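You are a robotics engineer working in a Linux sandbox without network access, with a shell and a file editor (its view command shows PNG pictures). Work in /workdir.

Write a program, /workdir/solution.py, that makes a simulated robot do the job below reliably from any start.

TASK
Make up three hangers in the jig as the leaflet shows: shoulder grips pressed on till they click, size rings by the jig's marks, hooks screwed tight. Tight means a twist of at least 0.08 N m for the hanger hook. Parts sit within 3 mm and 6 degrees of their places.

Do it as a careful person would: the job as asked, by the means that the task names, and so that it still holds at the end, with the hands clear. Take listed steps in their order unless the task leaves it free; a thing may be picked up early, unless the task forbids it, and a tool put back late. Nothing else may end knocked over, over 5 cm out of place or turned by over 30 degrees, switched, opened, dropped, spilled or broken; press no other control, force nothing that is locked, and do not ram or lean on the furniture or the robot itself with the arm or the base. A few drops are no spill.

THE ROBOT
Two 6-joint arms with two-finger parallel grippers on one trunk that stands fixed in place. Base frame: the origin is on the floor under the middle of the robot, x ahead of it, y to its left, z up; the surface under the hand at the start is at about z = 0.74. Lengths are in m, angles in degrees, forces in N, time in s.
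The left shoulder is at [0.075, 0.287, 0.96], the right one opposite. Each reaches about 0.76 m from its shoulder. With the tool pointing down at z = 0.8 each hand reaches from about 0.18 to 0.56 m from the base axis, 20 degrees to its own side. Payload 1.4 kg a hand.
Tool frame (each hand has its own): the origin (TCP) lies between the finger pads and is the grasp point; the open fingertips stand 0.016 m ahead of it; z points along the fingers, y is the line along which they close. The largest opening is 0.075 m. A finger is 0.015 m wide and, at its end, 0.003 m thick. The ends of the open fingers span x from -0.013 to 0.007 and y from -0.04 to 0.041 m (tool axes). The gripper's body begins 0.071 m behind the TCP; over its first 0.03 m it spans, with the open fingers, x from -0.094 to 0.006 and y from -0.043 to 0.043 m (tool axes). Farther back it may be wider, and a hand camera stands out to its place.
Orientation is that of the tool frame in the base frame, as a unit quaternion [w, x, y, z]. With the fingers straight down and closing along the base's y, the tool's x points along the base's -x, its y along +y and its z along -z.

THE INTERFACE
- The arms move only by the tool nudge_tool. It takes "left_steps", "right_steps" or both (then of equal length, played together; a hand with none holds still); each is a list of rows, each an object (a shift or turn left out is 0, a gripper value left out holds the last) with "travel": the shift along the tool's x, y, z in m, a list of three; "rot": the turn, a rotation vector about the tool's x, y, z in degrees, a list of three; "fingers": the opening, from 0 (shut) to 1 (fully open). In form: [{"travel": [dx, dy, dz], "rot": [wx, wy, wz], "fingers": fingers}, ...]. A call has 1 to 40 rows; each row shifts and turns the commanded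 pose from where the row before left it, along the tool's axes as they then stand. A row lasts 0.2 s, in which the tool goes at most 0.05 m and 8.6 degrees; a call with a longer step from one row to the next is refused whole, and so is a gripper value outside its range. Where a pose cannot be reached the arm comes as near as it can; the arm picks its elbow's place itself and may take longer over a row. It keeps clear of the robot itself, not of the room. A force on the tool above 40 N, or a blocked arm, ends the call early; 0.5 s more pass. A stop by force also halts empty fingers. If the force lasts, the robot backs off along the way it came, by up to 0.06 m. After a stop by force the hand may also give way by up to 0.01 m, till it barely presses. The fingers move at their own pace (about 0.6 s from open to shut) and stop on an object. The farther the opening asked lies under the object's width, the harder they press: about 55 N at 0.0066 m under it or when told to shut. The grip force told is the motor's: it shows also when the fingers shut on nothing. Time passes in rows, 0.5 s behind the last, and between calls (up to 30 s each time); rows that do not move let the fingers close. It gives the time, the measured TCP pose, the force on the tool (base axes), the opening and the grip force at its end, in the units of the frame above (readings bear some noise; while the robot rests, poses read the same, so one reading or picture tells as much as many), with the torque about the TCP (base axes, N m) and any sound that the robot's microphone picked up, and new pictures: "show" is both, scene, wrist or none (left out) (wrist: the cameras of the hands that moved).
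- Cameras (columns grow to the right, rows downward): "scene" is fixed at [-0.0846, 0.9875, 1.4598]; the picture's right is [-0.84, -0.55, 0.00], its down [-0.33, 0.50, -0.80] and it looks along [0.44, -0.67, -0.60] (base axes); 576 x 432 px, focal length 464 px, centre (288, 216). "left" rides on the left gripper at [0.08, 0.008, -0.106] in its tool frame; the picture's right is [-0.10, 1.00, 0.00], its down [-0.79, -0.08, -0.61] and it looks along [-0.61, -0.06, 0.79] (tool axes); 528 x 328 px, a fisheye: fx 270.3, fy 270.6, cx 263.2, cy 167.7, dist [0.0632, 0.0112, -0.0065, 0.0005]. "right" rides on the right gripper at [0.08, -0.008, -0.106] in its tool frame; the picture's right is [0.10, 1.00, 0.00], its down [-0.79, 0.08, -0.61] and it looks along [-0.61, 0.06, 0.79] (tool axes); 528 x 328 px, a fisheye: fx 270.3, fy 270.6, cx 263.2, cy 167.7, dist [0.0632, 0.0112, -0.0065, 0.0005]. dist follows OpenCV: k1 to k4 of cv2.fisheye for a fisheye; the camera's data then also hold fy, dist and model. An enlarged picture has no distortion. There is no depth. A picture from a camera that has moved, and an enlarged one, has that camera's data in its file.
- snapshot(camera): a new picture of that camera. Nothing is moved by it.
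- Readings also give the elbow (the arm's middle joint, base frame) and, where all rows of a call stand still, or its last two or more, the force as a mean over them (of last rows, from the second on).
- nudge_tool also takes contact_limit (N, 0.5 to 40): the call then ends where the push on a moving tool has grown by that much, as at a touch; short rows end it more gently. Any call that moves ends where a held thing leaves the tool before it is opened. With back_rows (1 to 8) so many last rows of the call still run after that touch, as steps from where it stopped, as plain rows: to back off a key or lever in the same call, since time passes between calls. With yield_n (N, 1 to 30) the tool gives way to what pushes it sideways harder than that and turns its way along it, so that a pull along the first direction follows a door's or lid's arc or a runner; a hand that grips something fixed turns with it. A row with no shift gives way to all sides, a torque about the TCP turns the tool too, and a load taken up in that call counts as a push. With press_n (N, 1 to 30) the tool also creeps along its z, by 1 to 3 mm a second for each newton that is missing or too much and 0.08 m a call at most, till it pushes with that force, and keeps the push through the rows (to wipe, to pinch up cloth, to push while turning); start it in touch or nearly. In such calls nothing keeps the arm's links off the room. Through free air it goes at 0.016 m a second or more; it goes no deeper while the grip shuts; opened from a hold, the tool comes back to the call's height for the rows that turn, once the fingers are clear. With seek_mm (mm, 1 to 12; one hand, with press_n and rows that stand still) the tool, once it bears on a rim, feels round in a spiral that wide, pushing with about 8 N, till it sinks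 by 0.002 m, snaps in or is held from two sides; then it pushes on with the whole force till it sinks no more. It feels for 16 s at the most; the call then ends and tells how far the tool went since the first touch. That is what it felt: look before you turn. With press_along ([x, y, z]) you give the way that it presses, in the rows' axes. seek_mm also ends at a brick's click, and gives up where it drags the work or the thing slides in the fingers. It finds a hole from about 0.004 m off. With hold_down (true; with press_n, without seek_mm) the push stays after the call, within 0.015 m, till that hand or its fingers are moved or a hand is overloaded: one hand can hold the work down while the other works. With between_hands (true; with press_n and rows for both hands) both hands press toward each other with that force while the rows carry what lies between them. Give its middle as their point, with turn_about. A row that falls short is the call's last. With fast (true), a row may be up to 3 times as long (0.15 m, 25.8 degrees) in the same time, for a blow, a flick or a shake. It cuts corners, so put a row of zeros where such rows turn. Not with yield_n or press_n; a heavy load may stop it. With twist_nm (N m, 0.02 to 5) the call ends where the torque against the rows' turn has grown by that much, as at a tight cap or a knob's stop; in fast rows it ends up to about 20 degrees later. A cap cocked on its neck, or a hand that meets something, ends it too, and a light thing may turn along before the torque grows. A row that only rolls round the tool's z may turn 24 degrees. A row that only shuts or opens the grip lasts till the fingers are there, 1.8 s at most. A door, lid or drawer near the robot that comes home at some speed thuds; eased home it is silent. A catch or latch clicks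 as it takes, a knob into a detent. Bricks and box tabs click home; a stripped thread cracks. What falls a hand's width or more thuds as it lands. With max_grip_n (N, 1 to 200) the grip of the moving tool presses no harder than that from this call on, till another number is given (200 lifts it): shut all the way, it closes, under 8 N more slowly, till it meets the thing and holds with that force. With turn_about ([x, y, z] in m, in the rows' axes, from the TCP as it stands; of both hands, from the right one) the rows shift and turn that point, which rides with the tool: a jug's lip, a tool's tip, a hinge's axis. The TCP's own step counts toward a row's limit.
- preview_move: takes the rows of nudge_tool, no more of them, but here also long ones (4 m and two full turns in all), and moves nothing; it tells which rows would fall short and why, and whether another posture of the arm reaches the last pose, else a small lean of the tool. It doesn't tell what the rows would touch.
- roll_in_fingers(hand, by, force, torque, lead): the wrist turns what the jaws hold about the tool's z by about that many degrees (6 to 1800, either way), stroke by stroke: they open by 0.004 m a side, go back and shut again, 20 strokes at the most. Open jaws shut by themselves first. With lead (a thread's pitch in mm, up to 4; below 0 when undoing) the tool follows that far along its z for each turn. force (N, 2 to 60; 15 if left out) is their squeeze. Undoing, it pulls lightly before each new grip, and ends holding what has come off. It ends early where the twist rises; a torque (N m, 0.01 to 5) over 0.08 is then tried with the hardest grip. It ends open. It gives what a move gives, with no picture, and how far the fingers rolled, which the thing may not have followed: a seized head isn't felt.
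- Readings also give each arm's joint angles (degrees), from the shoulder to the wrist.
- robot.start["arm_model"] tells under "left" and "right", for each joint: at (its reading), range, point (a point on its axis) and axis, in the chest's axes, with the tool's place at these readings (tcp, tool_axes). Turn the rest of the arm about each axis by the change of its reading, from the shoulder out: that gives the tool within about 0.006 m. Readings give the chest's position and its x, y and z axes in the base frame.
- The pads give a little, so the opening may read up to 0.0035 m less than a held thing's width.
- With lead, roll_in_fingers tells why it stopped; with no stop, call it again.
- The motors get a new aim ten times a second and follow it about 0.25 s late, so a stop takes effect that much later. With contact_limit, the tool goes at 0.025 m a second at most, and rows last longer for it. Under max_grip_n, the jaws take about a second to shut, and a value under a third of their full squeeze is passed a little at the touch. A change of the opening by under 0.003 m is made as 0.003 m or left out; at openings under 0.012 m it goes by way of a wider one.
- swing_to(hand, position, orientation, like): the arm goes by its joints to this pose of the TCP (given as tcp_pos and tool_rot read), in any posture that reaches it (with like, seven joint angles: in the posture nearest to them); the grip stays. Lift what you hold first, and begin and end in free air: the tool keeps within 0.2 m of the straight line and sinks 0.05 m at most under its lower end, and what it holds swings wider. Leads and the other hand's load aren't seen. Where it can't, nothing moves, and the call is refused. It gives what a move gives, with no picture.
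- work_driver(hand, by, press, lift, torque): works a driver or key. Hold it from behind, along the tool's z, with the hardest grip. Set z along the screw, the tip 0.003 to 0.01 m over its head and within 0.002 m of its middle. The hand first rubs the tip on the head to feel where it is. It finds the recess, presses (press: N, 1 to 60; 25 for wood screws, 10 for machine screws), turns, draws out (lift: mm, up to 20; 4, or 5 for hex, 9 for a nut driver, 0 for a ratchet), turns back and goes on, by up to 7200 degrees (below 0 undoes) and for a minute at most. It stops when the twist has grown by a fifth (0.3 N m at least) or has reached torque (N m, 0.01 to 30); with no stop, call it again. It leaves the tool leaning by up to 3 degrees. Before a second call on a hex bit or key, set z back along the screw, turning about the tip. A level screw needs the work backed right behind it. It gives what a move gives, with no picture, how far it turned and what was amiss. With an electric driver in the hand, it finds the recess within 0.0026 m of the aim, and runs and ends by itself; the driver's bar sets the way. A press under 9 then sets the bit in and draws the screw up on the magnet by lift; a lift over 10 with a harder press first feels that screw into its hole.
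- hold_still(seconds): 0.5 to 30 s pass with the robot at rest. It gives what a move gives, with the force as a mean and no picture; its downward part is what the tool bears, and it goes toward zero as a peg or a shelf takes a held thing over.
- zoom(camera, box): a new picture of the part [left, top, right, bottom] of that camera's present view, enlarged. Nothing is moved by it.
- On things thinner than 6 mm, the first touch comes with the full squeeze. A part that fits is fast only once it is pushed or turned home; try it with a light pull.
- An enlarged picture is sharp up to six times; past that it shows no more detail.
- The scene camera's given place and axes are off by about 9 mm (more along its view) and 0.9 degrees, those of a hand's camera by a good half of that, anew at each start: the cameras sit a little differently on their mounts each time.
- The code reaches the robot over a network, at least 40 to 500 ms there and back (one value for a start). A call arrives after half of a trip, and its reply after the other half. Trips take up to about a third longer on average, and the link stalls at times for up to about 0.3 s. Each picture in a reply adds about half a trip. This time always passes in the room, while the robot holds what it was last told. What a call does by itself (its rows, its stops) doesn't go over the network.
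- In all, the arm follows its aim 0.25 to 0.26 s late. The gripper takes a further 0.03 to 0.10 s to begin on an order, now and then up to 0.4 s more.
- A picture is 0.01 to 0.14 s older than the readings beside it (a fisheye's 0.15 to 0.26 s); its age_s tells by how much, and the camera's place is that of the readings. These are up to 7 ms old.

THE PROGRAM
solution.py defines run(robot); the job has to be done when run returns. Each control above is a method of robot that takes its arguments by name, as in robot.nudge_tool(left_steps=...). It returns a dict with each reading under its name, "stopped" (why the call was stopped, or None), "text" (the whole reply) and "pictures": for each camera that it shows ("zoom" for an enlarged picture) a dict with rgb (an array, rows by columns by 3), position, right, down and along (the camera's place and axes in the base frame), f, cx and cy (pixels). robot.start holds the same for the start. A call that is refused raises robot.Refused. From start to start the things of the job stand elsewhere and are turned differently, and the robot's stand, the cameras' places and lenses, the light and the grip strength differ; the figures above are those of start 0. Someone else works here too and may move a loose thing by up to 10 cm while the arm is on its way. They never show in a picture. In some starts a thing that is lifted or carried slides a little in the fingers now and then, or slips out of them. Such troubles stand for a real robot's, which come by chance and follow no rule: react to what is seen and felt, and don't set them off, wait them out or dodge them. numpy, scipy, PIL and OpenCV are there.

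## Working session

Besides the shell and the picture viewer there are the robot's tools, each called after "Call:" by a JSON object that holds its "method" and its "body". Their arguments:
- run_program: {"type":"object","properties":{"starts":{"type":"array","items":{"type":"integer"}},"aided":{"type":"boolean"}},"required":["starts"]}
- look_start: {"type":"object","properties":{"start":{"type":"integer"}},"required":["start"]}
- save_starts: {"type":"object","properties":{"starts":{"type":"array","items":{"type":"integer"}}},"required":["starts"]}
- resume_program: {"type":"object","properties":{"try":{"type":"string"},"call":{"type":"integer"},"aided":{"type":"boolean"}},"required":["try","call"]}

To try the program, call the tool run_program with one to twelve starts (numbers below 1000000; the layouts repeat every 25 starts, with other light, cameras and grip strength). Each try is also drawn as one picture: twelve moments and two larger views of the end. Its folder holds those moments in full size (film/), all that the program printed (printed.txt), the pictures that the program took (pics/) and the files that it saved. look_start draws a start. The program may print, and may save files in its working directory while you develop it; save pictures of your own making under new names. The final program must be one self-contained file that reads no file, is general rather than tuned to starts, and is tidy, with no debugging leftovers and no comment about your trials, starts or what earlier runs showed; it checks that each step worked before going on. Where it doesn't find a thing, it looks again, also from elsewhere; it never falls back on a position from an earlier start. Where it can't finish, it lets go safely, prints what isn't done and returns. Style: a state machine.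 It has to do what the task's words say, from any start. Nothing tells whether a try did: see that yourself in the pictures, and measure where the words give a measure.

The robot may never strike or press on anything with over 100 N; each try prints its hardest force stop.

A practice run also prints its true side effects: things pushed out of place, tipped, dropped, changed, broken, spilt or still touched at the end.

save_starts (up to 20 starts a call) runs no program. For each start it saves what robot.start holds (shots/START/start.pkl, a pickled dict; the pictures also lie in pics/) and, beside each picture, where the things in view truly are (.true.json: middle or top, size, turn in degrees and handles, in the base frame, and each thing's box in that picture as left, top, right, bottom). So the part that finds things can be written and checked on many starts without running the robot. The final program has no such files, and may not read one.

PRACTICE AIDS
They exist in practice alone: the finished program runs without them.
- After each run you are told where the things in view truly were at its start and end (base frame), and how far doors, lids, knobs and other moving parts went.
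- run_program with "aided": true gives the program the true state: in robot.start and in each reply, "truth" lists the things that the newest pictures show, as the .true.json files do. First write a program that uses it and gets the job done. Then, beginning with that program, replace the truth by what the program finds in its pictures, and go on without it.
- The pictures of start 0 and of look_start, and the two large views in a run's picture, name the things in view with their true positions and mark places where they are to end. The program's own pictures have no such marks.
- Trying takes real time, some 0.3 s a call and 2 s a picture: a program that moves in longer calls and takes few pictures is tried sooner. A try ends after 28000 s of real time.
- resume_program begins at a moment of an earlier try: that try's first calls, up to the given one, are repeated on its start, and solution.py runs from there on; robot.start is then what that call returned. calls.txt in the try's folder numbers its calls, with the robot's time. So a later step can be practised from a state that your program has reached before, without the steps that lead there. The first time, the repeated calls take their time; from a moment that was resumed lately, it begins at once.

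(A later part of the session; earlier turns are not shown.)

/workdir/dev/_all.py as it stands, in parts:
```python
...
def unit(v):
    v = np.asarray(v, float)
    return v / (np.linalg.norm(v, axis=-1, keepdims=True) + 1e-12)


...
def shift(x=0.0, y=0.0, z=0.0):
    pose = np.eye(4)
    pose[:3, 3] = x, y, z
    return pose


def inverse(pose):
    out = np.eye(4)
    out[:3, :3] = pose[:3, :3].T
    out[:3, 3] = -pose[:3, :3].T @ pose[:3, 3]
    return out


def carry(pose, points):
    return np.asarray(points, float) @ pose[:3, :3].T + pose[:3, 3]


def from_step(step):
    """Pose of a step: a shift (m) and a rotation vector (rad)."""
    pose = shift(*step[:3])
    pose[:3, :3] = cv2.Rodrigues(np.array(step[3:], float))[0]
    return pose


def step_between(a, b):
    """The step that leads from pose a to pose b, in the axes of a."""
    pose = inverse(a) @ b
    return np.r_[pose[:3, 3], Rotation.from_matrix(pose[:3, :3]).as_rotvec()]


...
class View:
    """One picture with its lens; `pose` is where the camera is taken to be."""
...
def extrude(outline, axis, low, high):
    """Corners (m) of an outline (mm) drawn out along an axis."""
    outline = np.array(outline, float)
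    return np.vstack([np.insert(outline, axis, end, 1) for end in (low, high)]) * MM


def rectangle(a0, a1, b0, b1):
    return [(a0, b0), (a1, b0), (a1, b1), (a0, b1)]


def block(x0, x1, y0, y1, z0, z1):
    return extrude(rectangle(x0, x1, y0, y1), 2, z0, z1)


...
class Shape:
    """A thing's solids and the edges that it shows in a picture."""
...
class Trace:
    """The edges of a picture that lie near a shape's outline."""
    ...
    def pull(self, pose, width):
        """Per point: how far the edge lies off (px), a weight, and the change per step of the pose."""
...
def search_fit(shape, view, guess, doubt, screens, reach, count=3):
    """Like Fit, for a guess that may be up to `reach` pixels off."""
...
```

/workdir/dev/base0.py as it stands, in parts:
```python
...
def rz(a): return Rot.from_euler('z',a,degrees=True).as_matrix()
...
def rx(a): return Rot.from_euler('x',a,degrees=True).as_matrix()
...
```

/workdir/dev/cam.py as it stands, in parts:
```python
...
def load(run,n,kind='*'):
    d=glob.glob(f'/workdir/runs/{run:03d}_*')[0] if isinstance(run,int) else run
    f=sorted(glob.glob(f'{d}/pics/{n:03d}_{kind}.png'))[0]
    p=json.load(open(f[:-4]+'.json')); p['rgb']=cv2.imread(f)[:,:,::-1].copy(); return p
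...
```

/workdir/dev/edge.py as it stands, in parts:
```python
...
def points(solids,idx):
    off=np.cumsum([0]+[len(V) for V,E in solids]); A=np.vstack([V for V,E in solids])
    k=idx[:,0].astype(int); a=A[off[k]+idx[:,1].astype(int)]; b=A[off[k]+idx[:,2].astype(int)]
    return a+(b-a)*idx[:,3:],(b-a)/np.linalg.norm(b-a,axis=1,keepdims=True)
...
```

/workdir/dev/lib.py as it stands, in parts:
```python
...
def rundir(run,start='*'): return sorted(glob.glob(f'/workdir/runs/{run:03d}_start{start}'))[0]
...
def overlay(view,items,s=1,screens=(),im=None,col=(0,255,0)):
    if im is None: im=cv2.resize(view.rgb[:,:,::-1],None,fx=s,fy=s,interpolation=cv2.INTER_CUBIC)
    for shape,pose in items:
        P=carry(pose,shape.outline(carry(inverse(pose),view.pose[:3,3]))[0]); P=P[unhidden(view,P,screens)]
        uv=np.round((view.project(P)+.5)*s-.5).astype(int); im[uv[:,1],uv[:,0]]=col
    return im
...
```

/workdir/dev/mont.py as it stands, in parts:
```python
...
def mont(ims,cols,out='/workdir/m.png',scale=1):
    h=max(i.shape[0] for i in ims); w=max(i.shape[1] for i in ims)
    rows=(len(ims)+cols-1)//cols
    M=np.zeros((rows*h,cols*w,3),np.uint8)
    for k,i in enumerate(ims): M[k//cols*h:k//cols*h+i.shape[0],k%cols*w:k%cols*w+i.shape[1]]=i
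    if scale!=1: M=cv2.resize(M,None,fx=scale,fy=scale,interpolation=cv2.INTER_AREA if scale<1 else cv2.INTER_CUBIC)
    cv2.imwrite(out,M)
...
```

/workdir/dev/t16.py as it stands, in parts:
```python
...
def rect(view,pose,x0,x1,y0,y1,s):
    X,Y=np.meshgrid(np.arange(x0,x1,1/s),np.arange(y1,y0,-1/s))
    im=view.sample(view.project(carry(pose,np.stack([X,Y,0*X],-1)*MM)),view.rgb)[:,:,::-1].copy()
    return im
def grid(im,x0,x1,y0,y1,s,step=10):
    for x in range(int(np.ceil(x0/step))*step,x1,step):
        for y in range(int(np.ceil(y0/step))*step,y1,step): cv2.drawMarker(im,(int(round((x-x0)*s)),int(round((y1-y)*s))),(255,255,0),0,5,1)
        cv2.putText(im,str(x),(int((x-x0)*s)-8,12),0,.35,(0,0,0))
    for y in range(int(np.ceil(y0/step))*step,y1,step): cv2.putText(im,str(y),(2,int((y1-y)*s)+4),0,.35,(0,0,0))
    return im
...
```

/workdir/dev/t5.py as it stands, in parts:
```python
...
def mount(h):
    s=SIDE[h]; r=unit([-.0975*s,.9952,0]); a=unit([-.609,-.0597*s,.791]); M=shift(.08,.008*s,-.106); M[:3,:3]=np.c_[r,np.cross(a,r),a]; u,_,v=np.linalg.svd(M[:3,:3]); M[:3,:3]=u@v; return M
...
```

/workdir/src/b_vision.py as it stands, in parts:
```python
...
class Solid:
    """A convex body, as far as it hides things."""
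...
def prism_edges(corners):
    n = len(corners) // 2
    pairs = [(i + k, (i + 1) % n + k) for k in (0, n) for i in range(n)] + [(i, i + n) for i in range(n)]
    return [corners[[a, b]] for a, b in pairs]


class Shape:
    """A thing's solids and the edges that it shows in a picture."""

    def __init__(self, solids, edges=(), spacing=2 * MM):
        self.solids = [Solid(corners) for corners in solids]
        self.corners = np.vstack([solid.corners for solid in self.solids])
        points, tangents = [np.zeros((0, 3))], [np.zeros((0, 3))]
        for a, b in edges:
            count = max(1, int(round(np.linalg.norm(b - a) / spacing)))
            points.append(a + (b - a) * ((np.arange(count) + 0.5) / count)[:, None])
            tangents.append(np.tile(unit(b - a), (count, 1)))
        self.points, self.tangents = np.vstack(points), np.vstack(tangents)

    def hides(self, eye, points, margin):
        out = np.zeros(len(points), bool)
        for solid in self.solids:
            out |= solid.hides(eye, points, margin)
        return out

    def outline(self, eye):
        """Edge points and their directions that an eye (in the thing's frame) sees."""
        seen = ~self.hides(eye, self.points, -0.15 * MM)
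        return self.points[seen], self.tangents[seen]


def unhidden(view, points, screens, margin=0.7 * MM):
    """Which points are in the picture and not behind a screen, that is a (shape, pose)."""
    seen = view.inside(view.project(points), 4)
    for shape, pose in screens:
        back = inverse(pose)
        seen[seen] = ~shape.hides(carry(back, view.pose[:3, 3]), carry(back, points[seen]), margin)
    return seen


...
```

View /workdir/m.png

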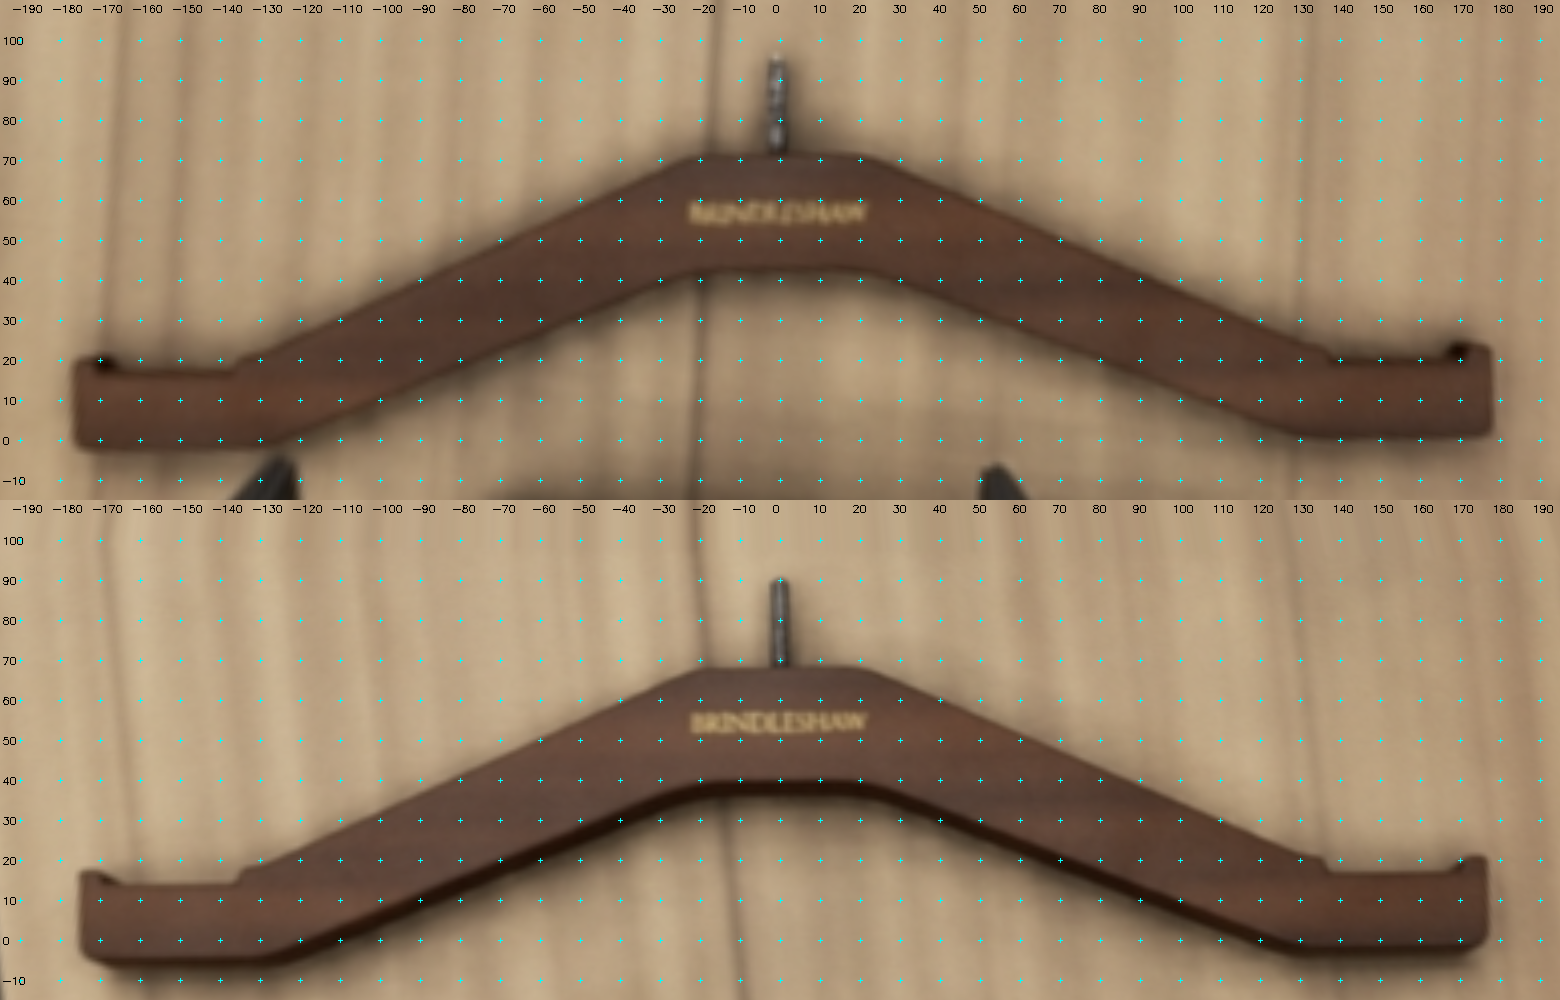

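```bash
cd /workdir/dev && rm -f ../m.png && cat > pfit.py <<'EOF'
from t5 import *
U=np.array([MM,MM,MM,DEG,DEG,DEG])
def pfit(make,p0,sig,obs,iters=6,reach=(8,6,4,3,2,2),verbose=True):
    """make(p,o)->Shape (same point count);obs: dicts views,pose,doubt,screens"""
    p=np.array(p0,float); sig=np.array(sig,float); n=len(p)
    for o in obs: o.setdefault('guess',o['pose'].copy())
    for it,rc in enumerate(reach):
      trs=[]
      for o in obs:
        S=make(p,o)
        for v in o['views']:
            t=Trace(v,S,o['pose'],o.get('screens',()),rc,1500)
            if len(t.points)<3: continue
            from scipy.spatial import cKDTree
            t.idx=cKDTree(S.points).query(t.points)[1]; trs.append((o,t))
      for w in np.geomspace(rc/2,max(rc/5,.7),3):
        H=np.zeros((n+6*len(obs),)*2); g=np.zeros(len(H)); H[:n,:n]=np.diag(sig**-2.); g[:n]=-(p-p0)/sig**2
        for k,o in enumerate(obs):
            sl=slice(n+6*k,n+6*k+6); H[sl,sl]+=np.diag(np.array(o['doubt'])**-2.); g[sl]-=step_between(o['guess'],o['pose'])/np.array(o['doubt'])**2
            S=make(p,o); dP=np.array([(make(p+1e-3*e,o).points-S.points)*1e3 for e in np.eye(n)]); o['sup']=[]
            for oo,t in trs:
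                if oo is not o: continue
                t.points=S.points[t.idx]; gap,wt,sl6=t.pull(o['pose'],w); o['sup'].append(round(wt.mean()/.8,2))
                A=np.zeros((len(gap),len(H))); A[:,sl]=sl6; A[:,:n]=np.einsum('pij,ij->ip',dP[:,t.idx],sl6[:,:3])
                wt=wt/(max(w/2,.4)**2*max(1,wt.sum()/100)); H+=A.T@(A*wt[:,None]); g+=A.T@(wt*gap)
        d=np.linalg.solve(H,g); p=p+d[:n]
        for k,o in enumerate(obs): o['pose']=o['pose']@from_step(d[n+6*k:n+6*k+6])
    if verbose:
        print('p',p); print('sd',np.sqrt(np.diag(np.linalg.inv(H)))[:n]); print([o['sup'] for o in obs])
    return p
def fixed(solids,edges,counts):
    S=Shape(solids); P=[];T=[]
    for (a,b),c in zip(edges,counts):
        P.append(a+(b-a)*((np.arange(c)+.5)/c)[:,None]); T.append(np.tile(unit(b-a),(c,1)))
    S.points,S.tangents=np.vstack(P),np.vstack(T); return S
def maker(fn,p0,spacing):
    cache={}
    def make(p,o):
        key=o.get('key')
        if key not in cache: cache[key]=[max(1,int(round(np.linalg.norm(b-a)/spacing))) for a,b in fn(np.array(p0,float),o)[1]]
        return fixed(*fn(p,o),cache[key])
    return make
def dots(view,shape,pose,screens=(),s=1,im=None,col=(0,255,0)):
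    return overlay(view,[(shape,pose)],s,screens,im,col)
EOF
cat > t17.py <<'EOF'
from pfit import *
D=pickle.load(open(rundir(6)+'/close.pkl','rb'))
def bar(p,o):
    yb,yc,zc,yt,zt,ys,zs,yn,zn,yl,zl,zstud,rs,yn2,yl2=p
    half=[(0,zc),(yc,zc),(yb,0),(180,0),(180,zl),(yl2,zl),(yl,zn),(yn,zn),(yn2,zs),(ys,zs),(yt,zt),(0,zt)]
    solids=[extrude(rectangle(-yt,yt,zc,zt),0,-6,6),block(-rs*.7,rs*.7,-rs*.7,rs*.7,zt,zstud)]; edges=[]
    for s in(-1,1):
        for poly in([(yc,zc),(yb,0),(yn,0),(yn,zn),(yn2,zs),(ys,zs),(yt,zt)],rectangle(yn,180,0,zn),[(yl,zn),(180,zn),(180,zl),(yl2,zl)]):
            solids.append(extrude([(s*y,z) for y,z in poly],0,-6,6))
        for x in(-5.7,5.7):
            P=np.array([(x,s*y,z) for y,z in half])*MM; edges+=list(zip(P[:-1],P[1:]))
        edges.append(np.array([(0,s*rs,zt+1),(0,s*rs,zstud-1)])*MM)
    edges.append(np.array([(0,-1.5,zstud),(0,1.5,zstud)])*MM)
    return solids,edges
p0=[130,22,45,22,74,132,24,139,20,173,24,99,2.4,137.5,174]
make=maker(bar,p0,1*MM)
def lie(c,yaw): return shift(*c,.746)@rz(yaw)@shift(0,-.0495)@np.array([[0,1,0,0],[0,0,1,0],[1,0,0,0],[0,0,0,1.]])
obs=[]
for i,c,yaw in((1,(.416,.489),3),(1,(.413,.645),-6),(2,(.416,.489),3),(3,(.416,.489),3)):
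    vs=[View(p) for p in D[i]['pics']]; scr=[(F,vs[0].pose@inverse(mount('left')))]
    S=make(np.array(p0,float),{}); dbt=[.006,.02,.02,.05,.03,.03]
    f=search_fit(S,vs[0],lie(c,yaw),dbt,scr,40,6); print(f.support)
    obs.append(dict(views=vs,pose=f.pose,doubt=[.02]*3+[.05]*3,screens=scr))
p=pfit(make,p0,[3]*len(p0),obs); S=make(p,{})
mont([dots(o['views'][k],S,o['pose'],o['screens']) for o,k in((obs[0],1),(obs[0],2),(obs[2],0),(obs[2],1),(obs[3],0),(obs[3],1))],3)
EOF
python3 t17.py
```

```text
0.8581917374490103
0.7800369827082893
0.8291411044210186
0.8741805832003927
p [128.54  22.03  42.97  22.91  72.02 132.97  24.03 138.07  18.75 174.8   22.57  97.32   2.36 134.44 174.84]
sd [0.12 0.08 0.05 0.08 0.06 1.12 0.11 0.24 0.04 0.11 0.11 0.12 0.01 0.19 0.14]
[[np.float64(0.79), np.float64(0.73), np.float64(0.95)], [np.float64(0.74), np.float64(0.82)], [np.float64(0.82), np.float64(0.68)], [np.float64(0.77), np.float64(0.85)]]
```

View /workdir/m.png

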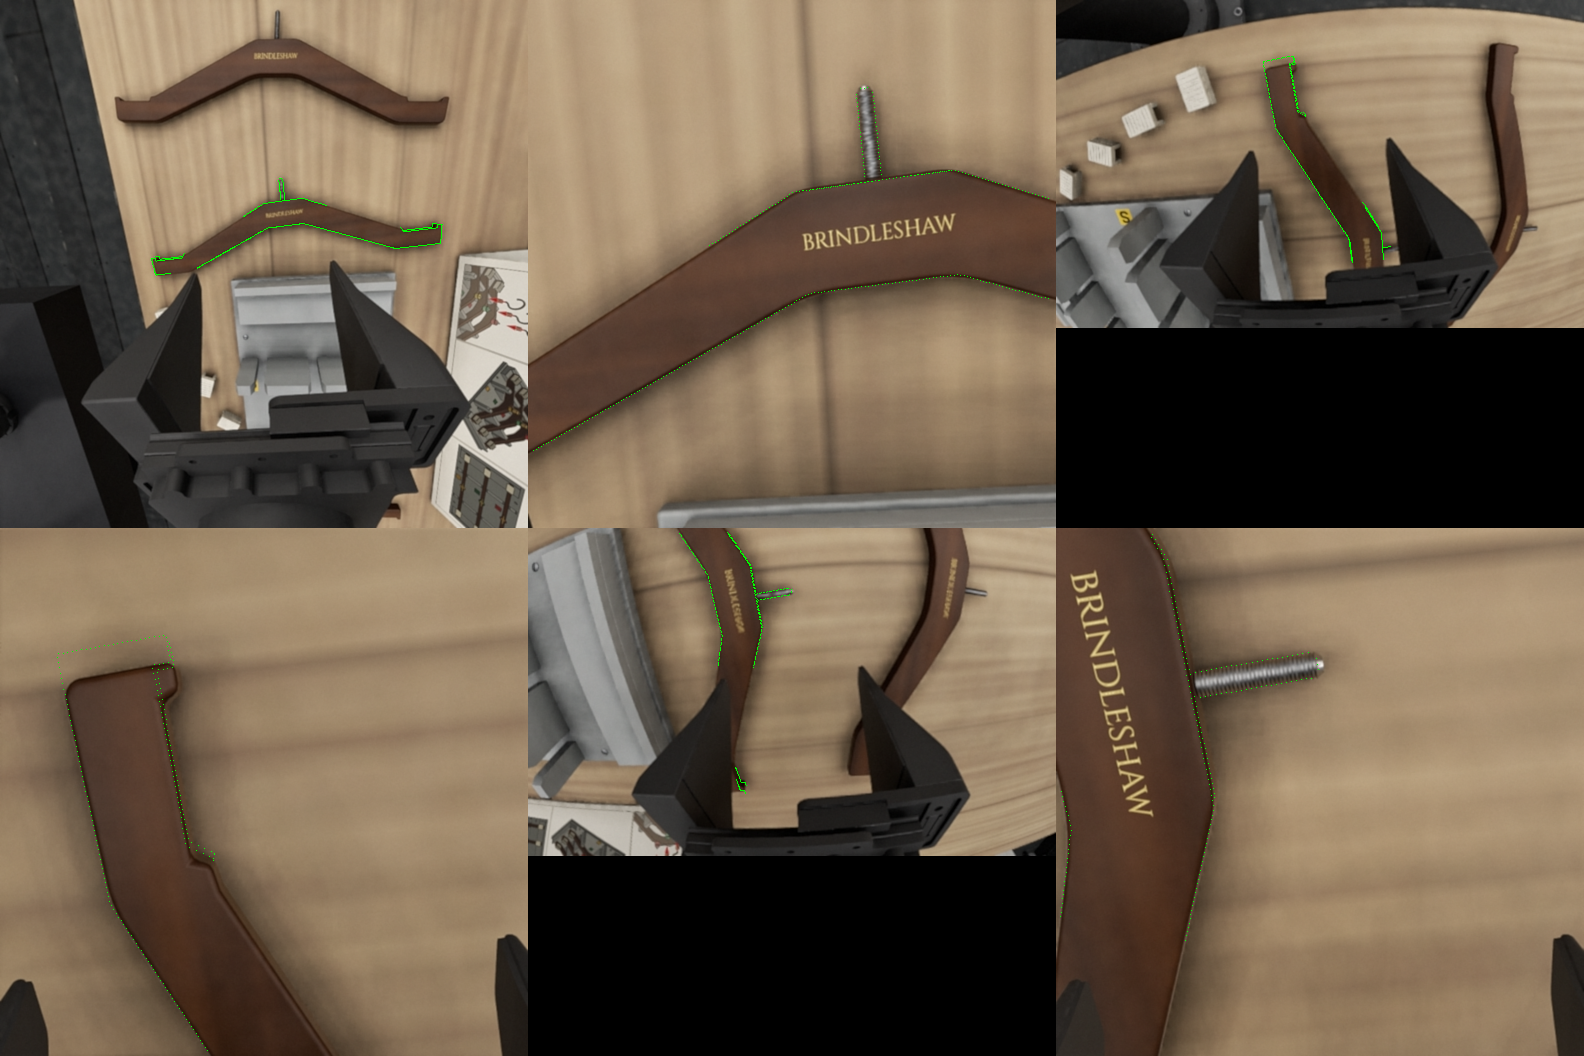

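```bash
cd /workdir/dev && rm -f ../m.png && python3 - <<'EOF'
s=open('t17.py').read()
s=s.replace("p0=[130,22,45,22,74,132,24,139,20,173,24,99,2.4,137.5,174]","p0=[130.8,22.4,43.8,23.3,73.3,134,23,140.5,19.1,174,23,99,2.4,138.5,175]")
s=s.replace("([(yc,zc),(yb,0),(yn,0),(yn,zn),(yn2,zs),(ys,zs),(yt,zt)],rectangle(yn,180,0,zn)","([(yc,zc),(yb,0),(ys,zs),(yt,zt)],[(yb,0),(yn,0),(yn,zn),(yn2,zs),(ys,zs)],rectangle(yn,180,0,zn)")
s=s.replace("    obs.append(","    obs.append(").replace("p=pfit(make,p0,[3]*len(p0),obs)","p=pfit(make,p0,[1]*len(p0),obs,reach=(16,12,8,6,4,3,2,2))")
s=s.replace("mont([dots(o['views'][k],S,o['pose'],o['screens']) for o,k in((obs[0],1),(obs[0],2),(obs[2],0),(obs[2],1),(obs[3],0),(obs[3],1))],3)","mont([dots(o['views'][k],S,o['pose'],o['screens'],1.4) for o,k in((obs[2],1),(obs[3],1))],2)")
open('t17.py','w').write(s)
EOF
python3 t17.py
```

```text
0.8972666803789237
0.786723463719663
0.8946329463791791
0.9002943293600493
p [129.93  22.1   43.27  23.49  72.17 132.1   23.62 137.01  18.77 173.45  23.53  97.4    1.5  135.89 175.3 ]
sd [0.12 0.09 0.06 0.06 0.06 0.18 0.08 0.18 0.04 0.15 0.08 0.13 0.02 0.18 0.15]
[[np.float64(0.83), np.float64(0.77), np.float64(0.93)], [np.float64(0.73), np.float64(0.77)], [np.float64(0.77), np.float64(0.91)], [np.float64(0.84), np.float64(0.88)]]
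```

View /workdir/m.png

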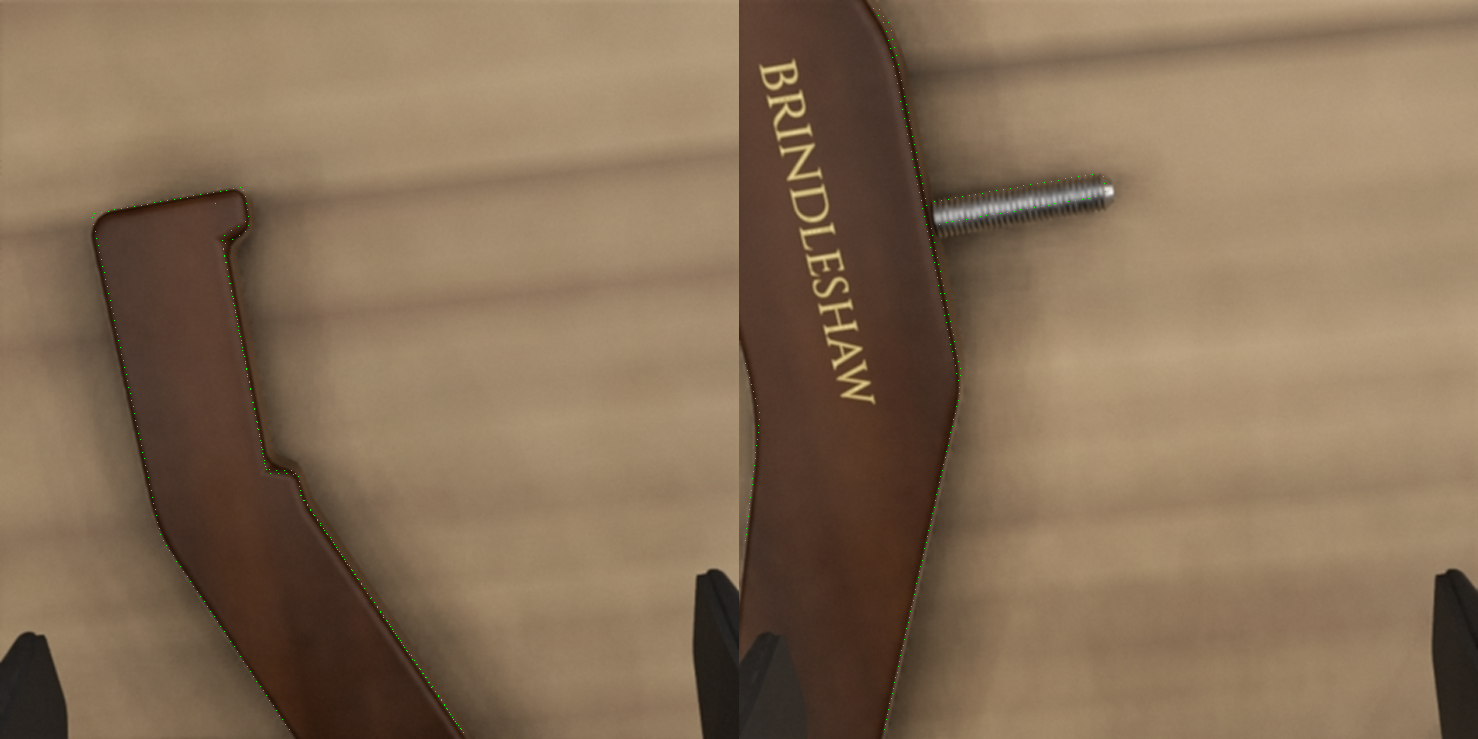

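```bash
cd /workdir/dev && rm -f ../m.png && python3 - <<'EOF'
s=open('../src/b_vision.py').read()
old=s[s.index("class Shape:"):s.index("def unhidden")]
new='''def disc(radius, sides=24):
    turns = np.arange(sides) * 2 * np.pi / sides
    return radius * np.c_[np.cos(turns), np.sin(turns)]


def path_edges(points, radius=0.0):
    """Edges along a path (mm). With a radius they are round rods, which show their two flanks."""
    points = np.array(points, float) * MM
    return [(a, b, radius * MM) for a, b in zip(points[:-1], points[1:])]


def rim(radius, z):
    points = np.insert(disc(radius, 36), 2, z, 1)
    return path_edges(np.vstack([points, points[:1]]))


class Shape:
    """A thing's solids and the edges that it shows in a picture."""

    def __init__(self, solids, edges=(), spacing=2 * MM):
        self.solids = [Solid(corners) for corners in solids]
        self.corners = np.vstack([solid.corners for solid in self.solids])
        rows = [np.zeros((0, 7))]
        for a, b, radius in edges:
            count = max(1, int(round(np.linalg.norm(b - a) / spacing)))
            points = a + (b - a) * ((np.arange(count) + 0.5) / count)[:, None]
            rows += [np.c_[points, np.tile([*unit(b - a), flank], (count, 1))] for flank in {radius, -radius}]
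        rows = np.vstack(rows)
        self.points, self.tangents, self.flanks = rows[:, :3], rows[:, 3:6], rows[:, 6:]

    def hides(self, eye, points, margin):
        out = np.zeros(len(points), bool)
        for solid in self.solids:
            out |= solid.hides(eye, points, margin)
        return out

    def edge_points(self, eye):
        return self.points + self.flanks * unit(np.cross(self.tangents, eye - self.points))

    def outline(self, eye):
        """Edge points and their directions that an eye (in the thing's frame) sees."""
        points = self.edge_points(eye)
        seen = ~self.hides(eye, points, -0.15 * MM)
        return points[seen], self.tangents[seen]


'''
s=s.replace(old,new).replace("    return [corners[[a, b]] for a, b in pairs]","    return [(corners[a], corners[b], 0.0) for a, b in pairs]")
open('../src/b_vision.py','w').write(s)
s=open('pfit.py').read()
s=s.replace("t.idx=cKDTree(S.points).query(t.points)[1]","t.eye=carry(inverse(o['pose']),v.pose[:3,3]); t.idx=cKDTree(S.edge_points(t.eye)).query(t.points)[1]")
s=s.replace("dP=np.array([(make(p+1e-3*e,o).points-S.points)*1e3 for e in np.eye(n)])","SS=[make(p+1e-3*e,o) for e in np.eye(n)]")
s=s.replace("t.points=S.points[t.idx];","E=S.edge_points(t.eye); t.points=E[t.idx]; dP=np.array([(X.edge_points(t.eye)-E)*1e3 for X in SS]);")
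s=s.replace("round(wt.mean()/.8,2)","round(float(wt.mean()/.8),2)")
a=s.index("def fixed"); b=s.index("def maker")
s=s[:a]+'''def fixed(solids,edges,counts):
    S=Shape(solids); P=[];T=[];Fl=[]
    for (a,b,r),c in zip(edges,counts):
        for fl in ((r,-r) if r else (0,)):
            P.append(a+(b-a)*((np.arange(c)+.5)/c)[:,None]); T.append(np.tile(unit(b-a),(c,1))); Fl.append(np.full((c,1),fl))
    S.points,S.tangents,S.flanks=np.vstack(P),np.vstack(T),np.vstack(Fl); return S
'''+s[b:].replace("for a,b in fn","for a,b,_ in fn")
open('pfit.py','w').write(s)
EOF
cat > t18.py <<'EOF'
from pfit import *
D=pickle.load(open(rundir(6)+'/close.pkl','rb'))
def grip(p,o):
    W,H,zt,wi,ch,cz,rt=p; L=16
    legs=[extrude([(s*W,0),(s*W,zt),(s*wi,zt),(s*wi,cz),(s*(wi+ch),0)],1,-L,L) for s in(-1,1)]
    top=block(-W,W,-L,L,zt,H)
    e=prism_edges(block(-W+rt,W-rt,-L+rt,L-rt,zt,H-rt))[4:8]+prism_edges(top)[:4]+prism_edges(top)[8:]
    return legs+[block(-W+rt,W-rt,-L+rt,L-rt,zt,H-rt)],e+[x for l in legs for x in prism_edges(l)]
def ring(p,o):
    R,rh,c,H=p
    return [extrude(disc(R),2,c,H-c)],rim(R,H-c)+rim(R,c)+rim(rh,H)+path_edges([(0,0,c),(0,0,H-c)],R)
def hook(p,o):
    rf,zf,zc,rw,zs,R,z0,a0,a1,xo=p
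    t=np.radians(np.linspace(a0,a1,15)); loop=np.c_[xo+R*np.cos(t),0*t,z0+R*np.sin(t)]
    return [extrude(disc(rf),2,0,zf)],rim(rf,0)+rim(rf,zf)+path_edges([(0,0,0),(0,0,zf)],rf)+path_edges([(0,0,zc),(0,0,zs),*loop],rw)
def go(fn,p0,sig,items,spacing,reach=(12,8,6,4,3,2,2)):
    make=maker(fn,p0,spacing); S=make(np.array(p0,float),{}); obs=[]
    for i,pose in items:
        vs=[View(p) for p in D[i]['pics']]; scr=[(F,vs[0].pose@inverse(mount(D[i]['hand'])))]
        f=search_fit(S,vs[1],pose,[.02,.02,.008,.04,.04,.06],scr,150,6); print(f.support)
        obs.append(dict(views=vs[1:],pose=f.pose,doubt=[.02]*3+[.05]*3,screens=scr))
    p=pfit(make,p0,sig,obs,reach=reach); S=make(p,{})
    return [dots(v,S,o['pose'],o['screens']) for o in obs for v in o['views']]
ims=go(grip,[10.3,16,10.5,6.2,2,3,.3],[.5,.3,1,1,1,1,.3],[(4,shift(.312,.183,.74)@rz(58)),(5,shift(.263,.311,.74)@rz(11))],.7*MM)
ims+=go(ring,[9.75,2.8,.6,14],[.01,.5,.3,.3],[(6,shift(.319,-.21,.74)),(7,shift(.319,-.21,.74))],.7*MM)
ims+=go(hook,[6,14,19,1.8,30,22.6,59.6,235,-15,0],[.05,3,3,.3,4,.1,.1,20,20,1],[(8,shift(.43,-.218,.752)@rz(88))],1*MM,(30,20,12,8,6,4,3,2))
mont(ims,3)
EOF
python3 t18.py
```

```text
0.8160826208797878
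0.8569882207168212
p [10.31 15.02  9.99  6.33  1.66  2.05  0.23]
sd [0.01 0.1  0.09 0.03 0.15 0.18 0.01]
[[0.8], [0.89]]
0.9618535404855945
0.9633530744426895
p [ 9.75  2.83  0.77 13.66]
sd [0.01 0.01 0.03 0.07]
[[0.94], [0.97]]
0.7661379087921295
p [  6.31  13.79  19.05   0.36  32.32  21.91  59.72 246.83 -19.39   1.01]
sd [0.02 0.04 3.   0.01 0.08 0.05 0.09 0.27 0.47 0.08]
[[0.71, 0.62]]
```

View /workdir/m.png

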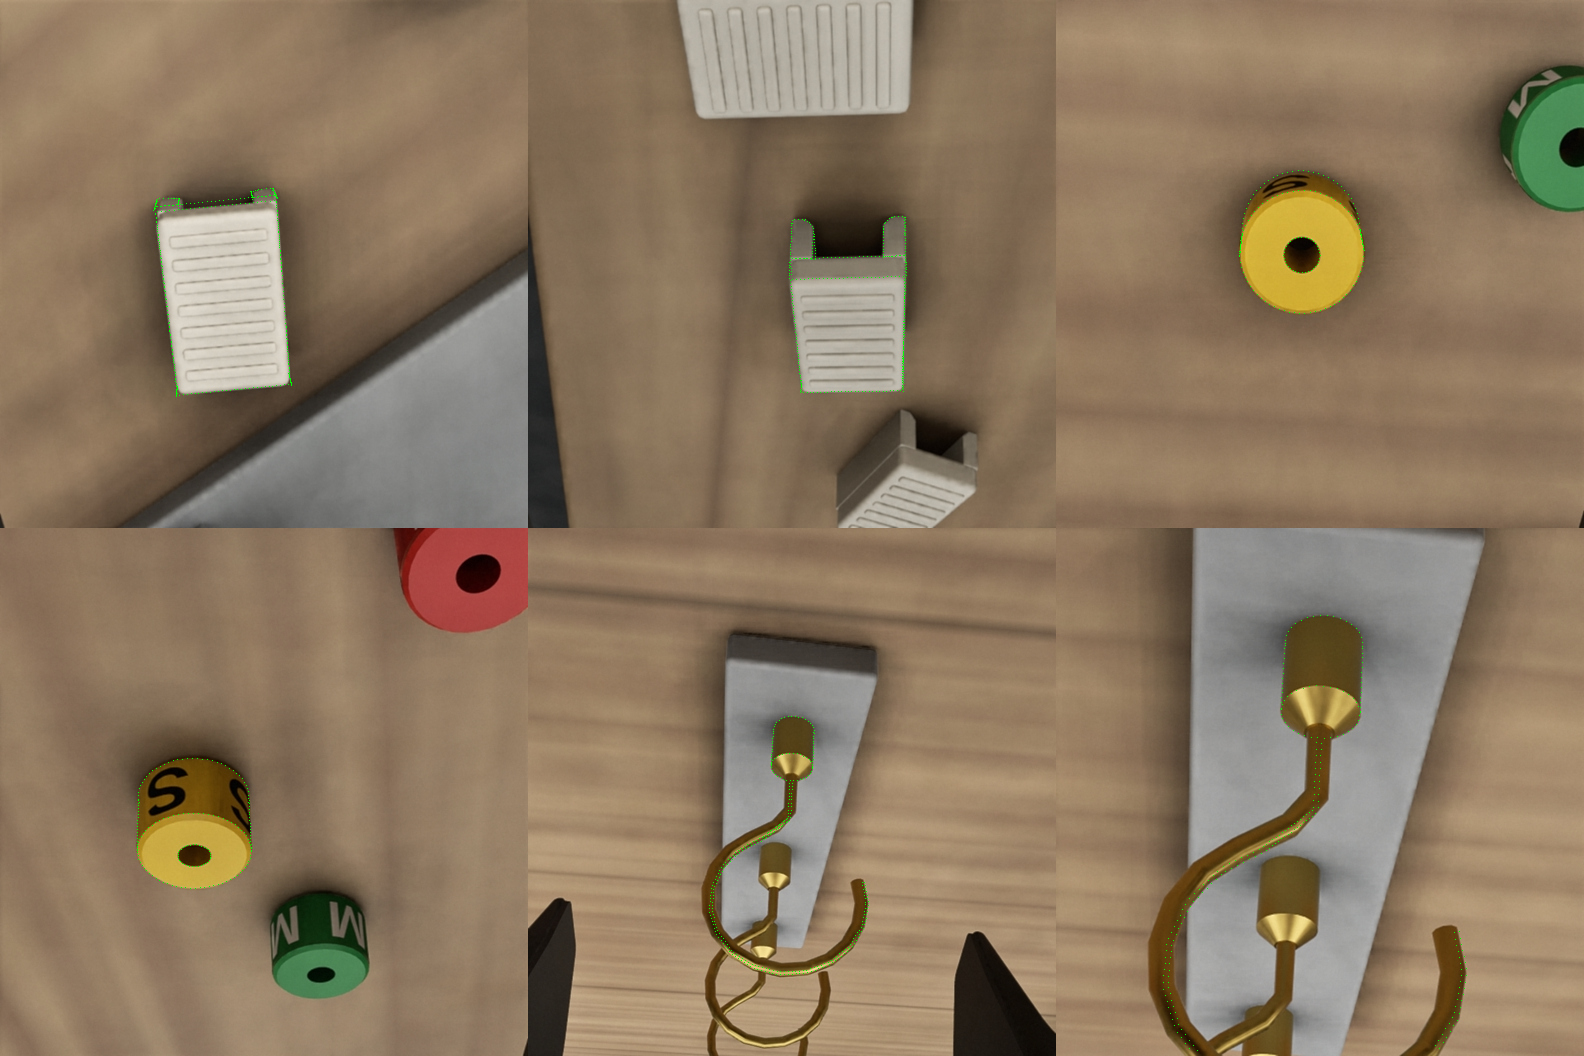

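```bash
cd /workdir/dev && rm -f ../m.png && cat > t19.py <<'EOF'
from pfit import *
from t16 import rect,grid
D=pickle.load(open(rundir(6)+'/close.pkl','rb'))
vs=[View(p) for p in D[8]['pics']]
def holder(p,o):
    W,L,H,rf,zf,d=p
    b=block(-L,L,-W,W,0,H); so=[b]; e=prism_edges(b)
    for x in(-d,0,d):
        so.append(extrude(disc(rf)+[x,0],2,H,H+zf)); e+=[(a+[x*MM,0,0],b+[x*MM,0,0],r) for a,b,r in rim(rf,H)+rim(rf,H+zf)+path_edges([(0,0,H),(0,0,H+zf)],rf)]
    return so,e
p0=[22,95,12,6,13.5,70]; make=maker(holder,p0,1*MM); S=make(np.array(p0,float),{}); scr=[(F,vs[0].pose@inverse(mount('right')))]
f=search_fit(S,vs[1],shift(.5,-.22,.74)@rz(-2),[.02,.02,.008,.04,.04,.06],scr,100,6); print(f.support)
obs=[dict(views=vs,pose=f.pose,doubt=[.02]*3+[.05]*3,screens=scr)]
p=pfit(make,p0,[.1,.1,.3,.3,2,.1],obs); S=make(p,{})
P=obs[0]['pose']@shift(-.07,0,.012)@rz(90)@rx(90)
mont([grid(rect(vs[1],P,-35,35,-8,92,9),-35,35,-8,92,9,5),dots(vs[1],S,obs[0]['pose'],scr,1.7)],2)
EOF
python3 t19.py
```

```text
0.7223047400894089 700
0.6481091190464089 700
[ 3.66 -1.53 -4.36  0.24 -2.06 -1.68]
0.7554758320214167
p [21.6  95.17 11.3   6.4  13.99 69.9 ]
sd [0.04 0.08 0.08 0.02 0.06 0.07]
[[0.82, 0.84, 0.85]]
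```

View /workdir/m.png

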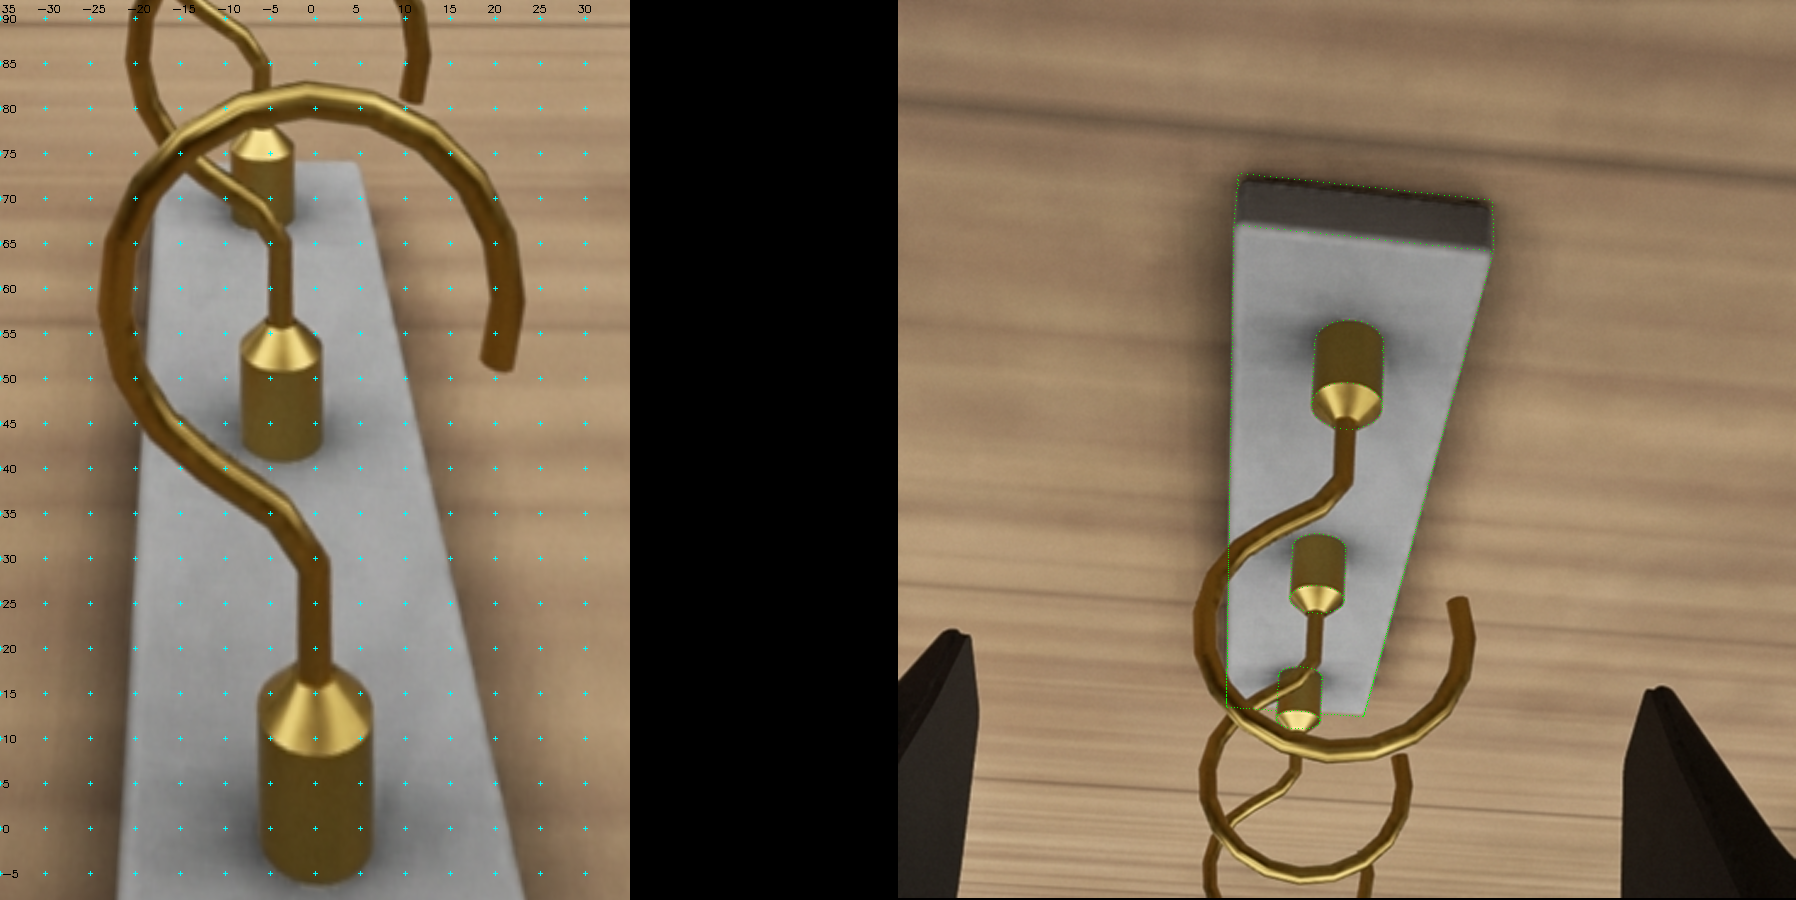

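```bash
cd /workdir/dev && rm -f ../m.png && cat > t20.py <<'EOF'
from pfit import *
D=pickle.load(open(rundir(6)+'/close.pkl','rb'))
def fingers(p,o):
    gap=o['key']/MM/2
    x1,x2,x3,x4,y3,y4,yt,y5,y6,y7,yi,g0=p
    inner=[(4.5,0,16),(-4.5,0,16),(x1,0,8.5),(x2,0,-1),(x3,y3,-9),(x4,y4,-29)]
    outer=[(4.6,0,16),(4.6,yt,16),(4.6,y5,-11.5),(4.6,y6,-27.6),(4.6,y7,-52)]
    so=[];e=[]
    for s in(-1,1):
        f=lambda P:(np.array(P,float)+[0,gap+g0,0])*[1,s,1]
        so.append(f([(4.4,.2,15.8),(-4.4,.2,15.8),(x2+1,.2,-1),(4.4,.2,-1),(4.4,yt-.2,15.8),(4.4,y5-.3,-11.5),(x3+1,y3+1,-9)])*MM)
        e+=path_edges(f(inner))+path_edges(f(outer))+path_edges(f([(4.6,0,16),(4.6,0,0),(4.6,yi,-52)]))
    return so,e
p0=[-12.2,-19.5,-24.6,-38,.3,1,2,7.3,14,23.8,1.5,0]; make=maker(fingers,p0,1*MM); obs=[]
for i in(9,10,11):
    vs=[View(p) for p in D[i]['pics']]; gap=D[i]['r']['right_finger_gap']; print(gap)
    for v in vs: v.pose=mount('right')
    obs.append(dict(key=gap,views=vs))
S=make(np.array(p0),obs[0]); dbt=[.008]*3+[.01]*3
f=Fit(S,obs[0]['views'][:1],np.eye(4),dbt,(),(8,4,2),shift(.0045,0,-.010)); print(f.support,step_between(np.eye(4),f.pose)/U)
for o in obs: o.update(pose=f.pose,guess=np.eye(4),doubt=dbt)
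p=pfit(make,p0,[1]*len(p0),obs)
for o in obs: print(step_between(np.eye(4),o['pose'])/U)
mont([dots(o['views'][k],make(p,o),o['pose']) for o,k in((obs[0],1),(obs[0],2),(obs[0],4),(obs[1],1),(obs[2],1),(obs[2],3))],3)
EOF
python3 t20.py
```

```text
0.075
0.038
0.0
0.6058268166968896 [ 5.96 -3.46 -9.24  1.86  1.01  1.22]
p [-14.02 -21.51 -23.97 -42.32  -0.49   0.65   2.69   7.22  13.55  23.1    2.86  -0.17]
sd [0.06 0.07 0.24 0.28 0.04 0.05 0.01 0.01 0.03 0.06 0.02 0.01]
[[0.87, 0.91, 0.9, 0.89], [0.89, 0.84, 0.92, 0.88, 0.92], [0.66, 0.64, 0.46, 0.43, 0.06]]
[  6.37  -4.28 -10.2    0.02  -0.95  -0.21]
[  6.78  -4.31 -10.81   0.01  -1.38  -0.22]
[-6.3  -3.65  7.55  0.86 -0.09  1.48]
```

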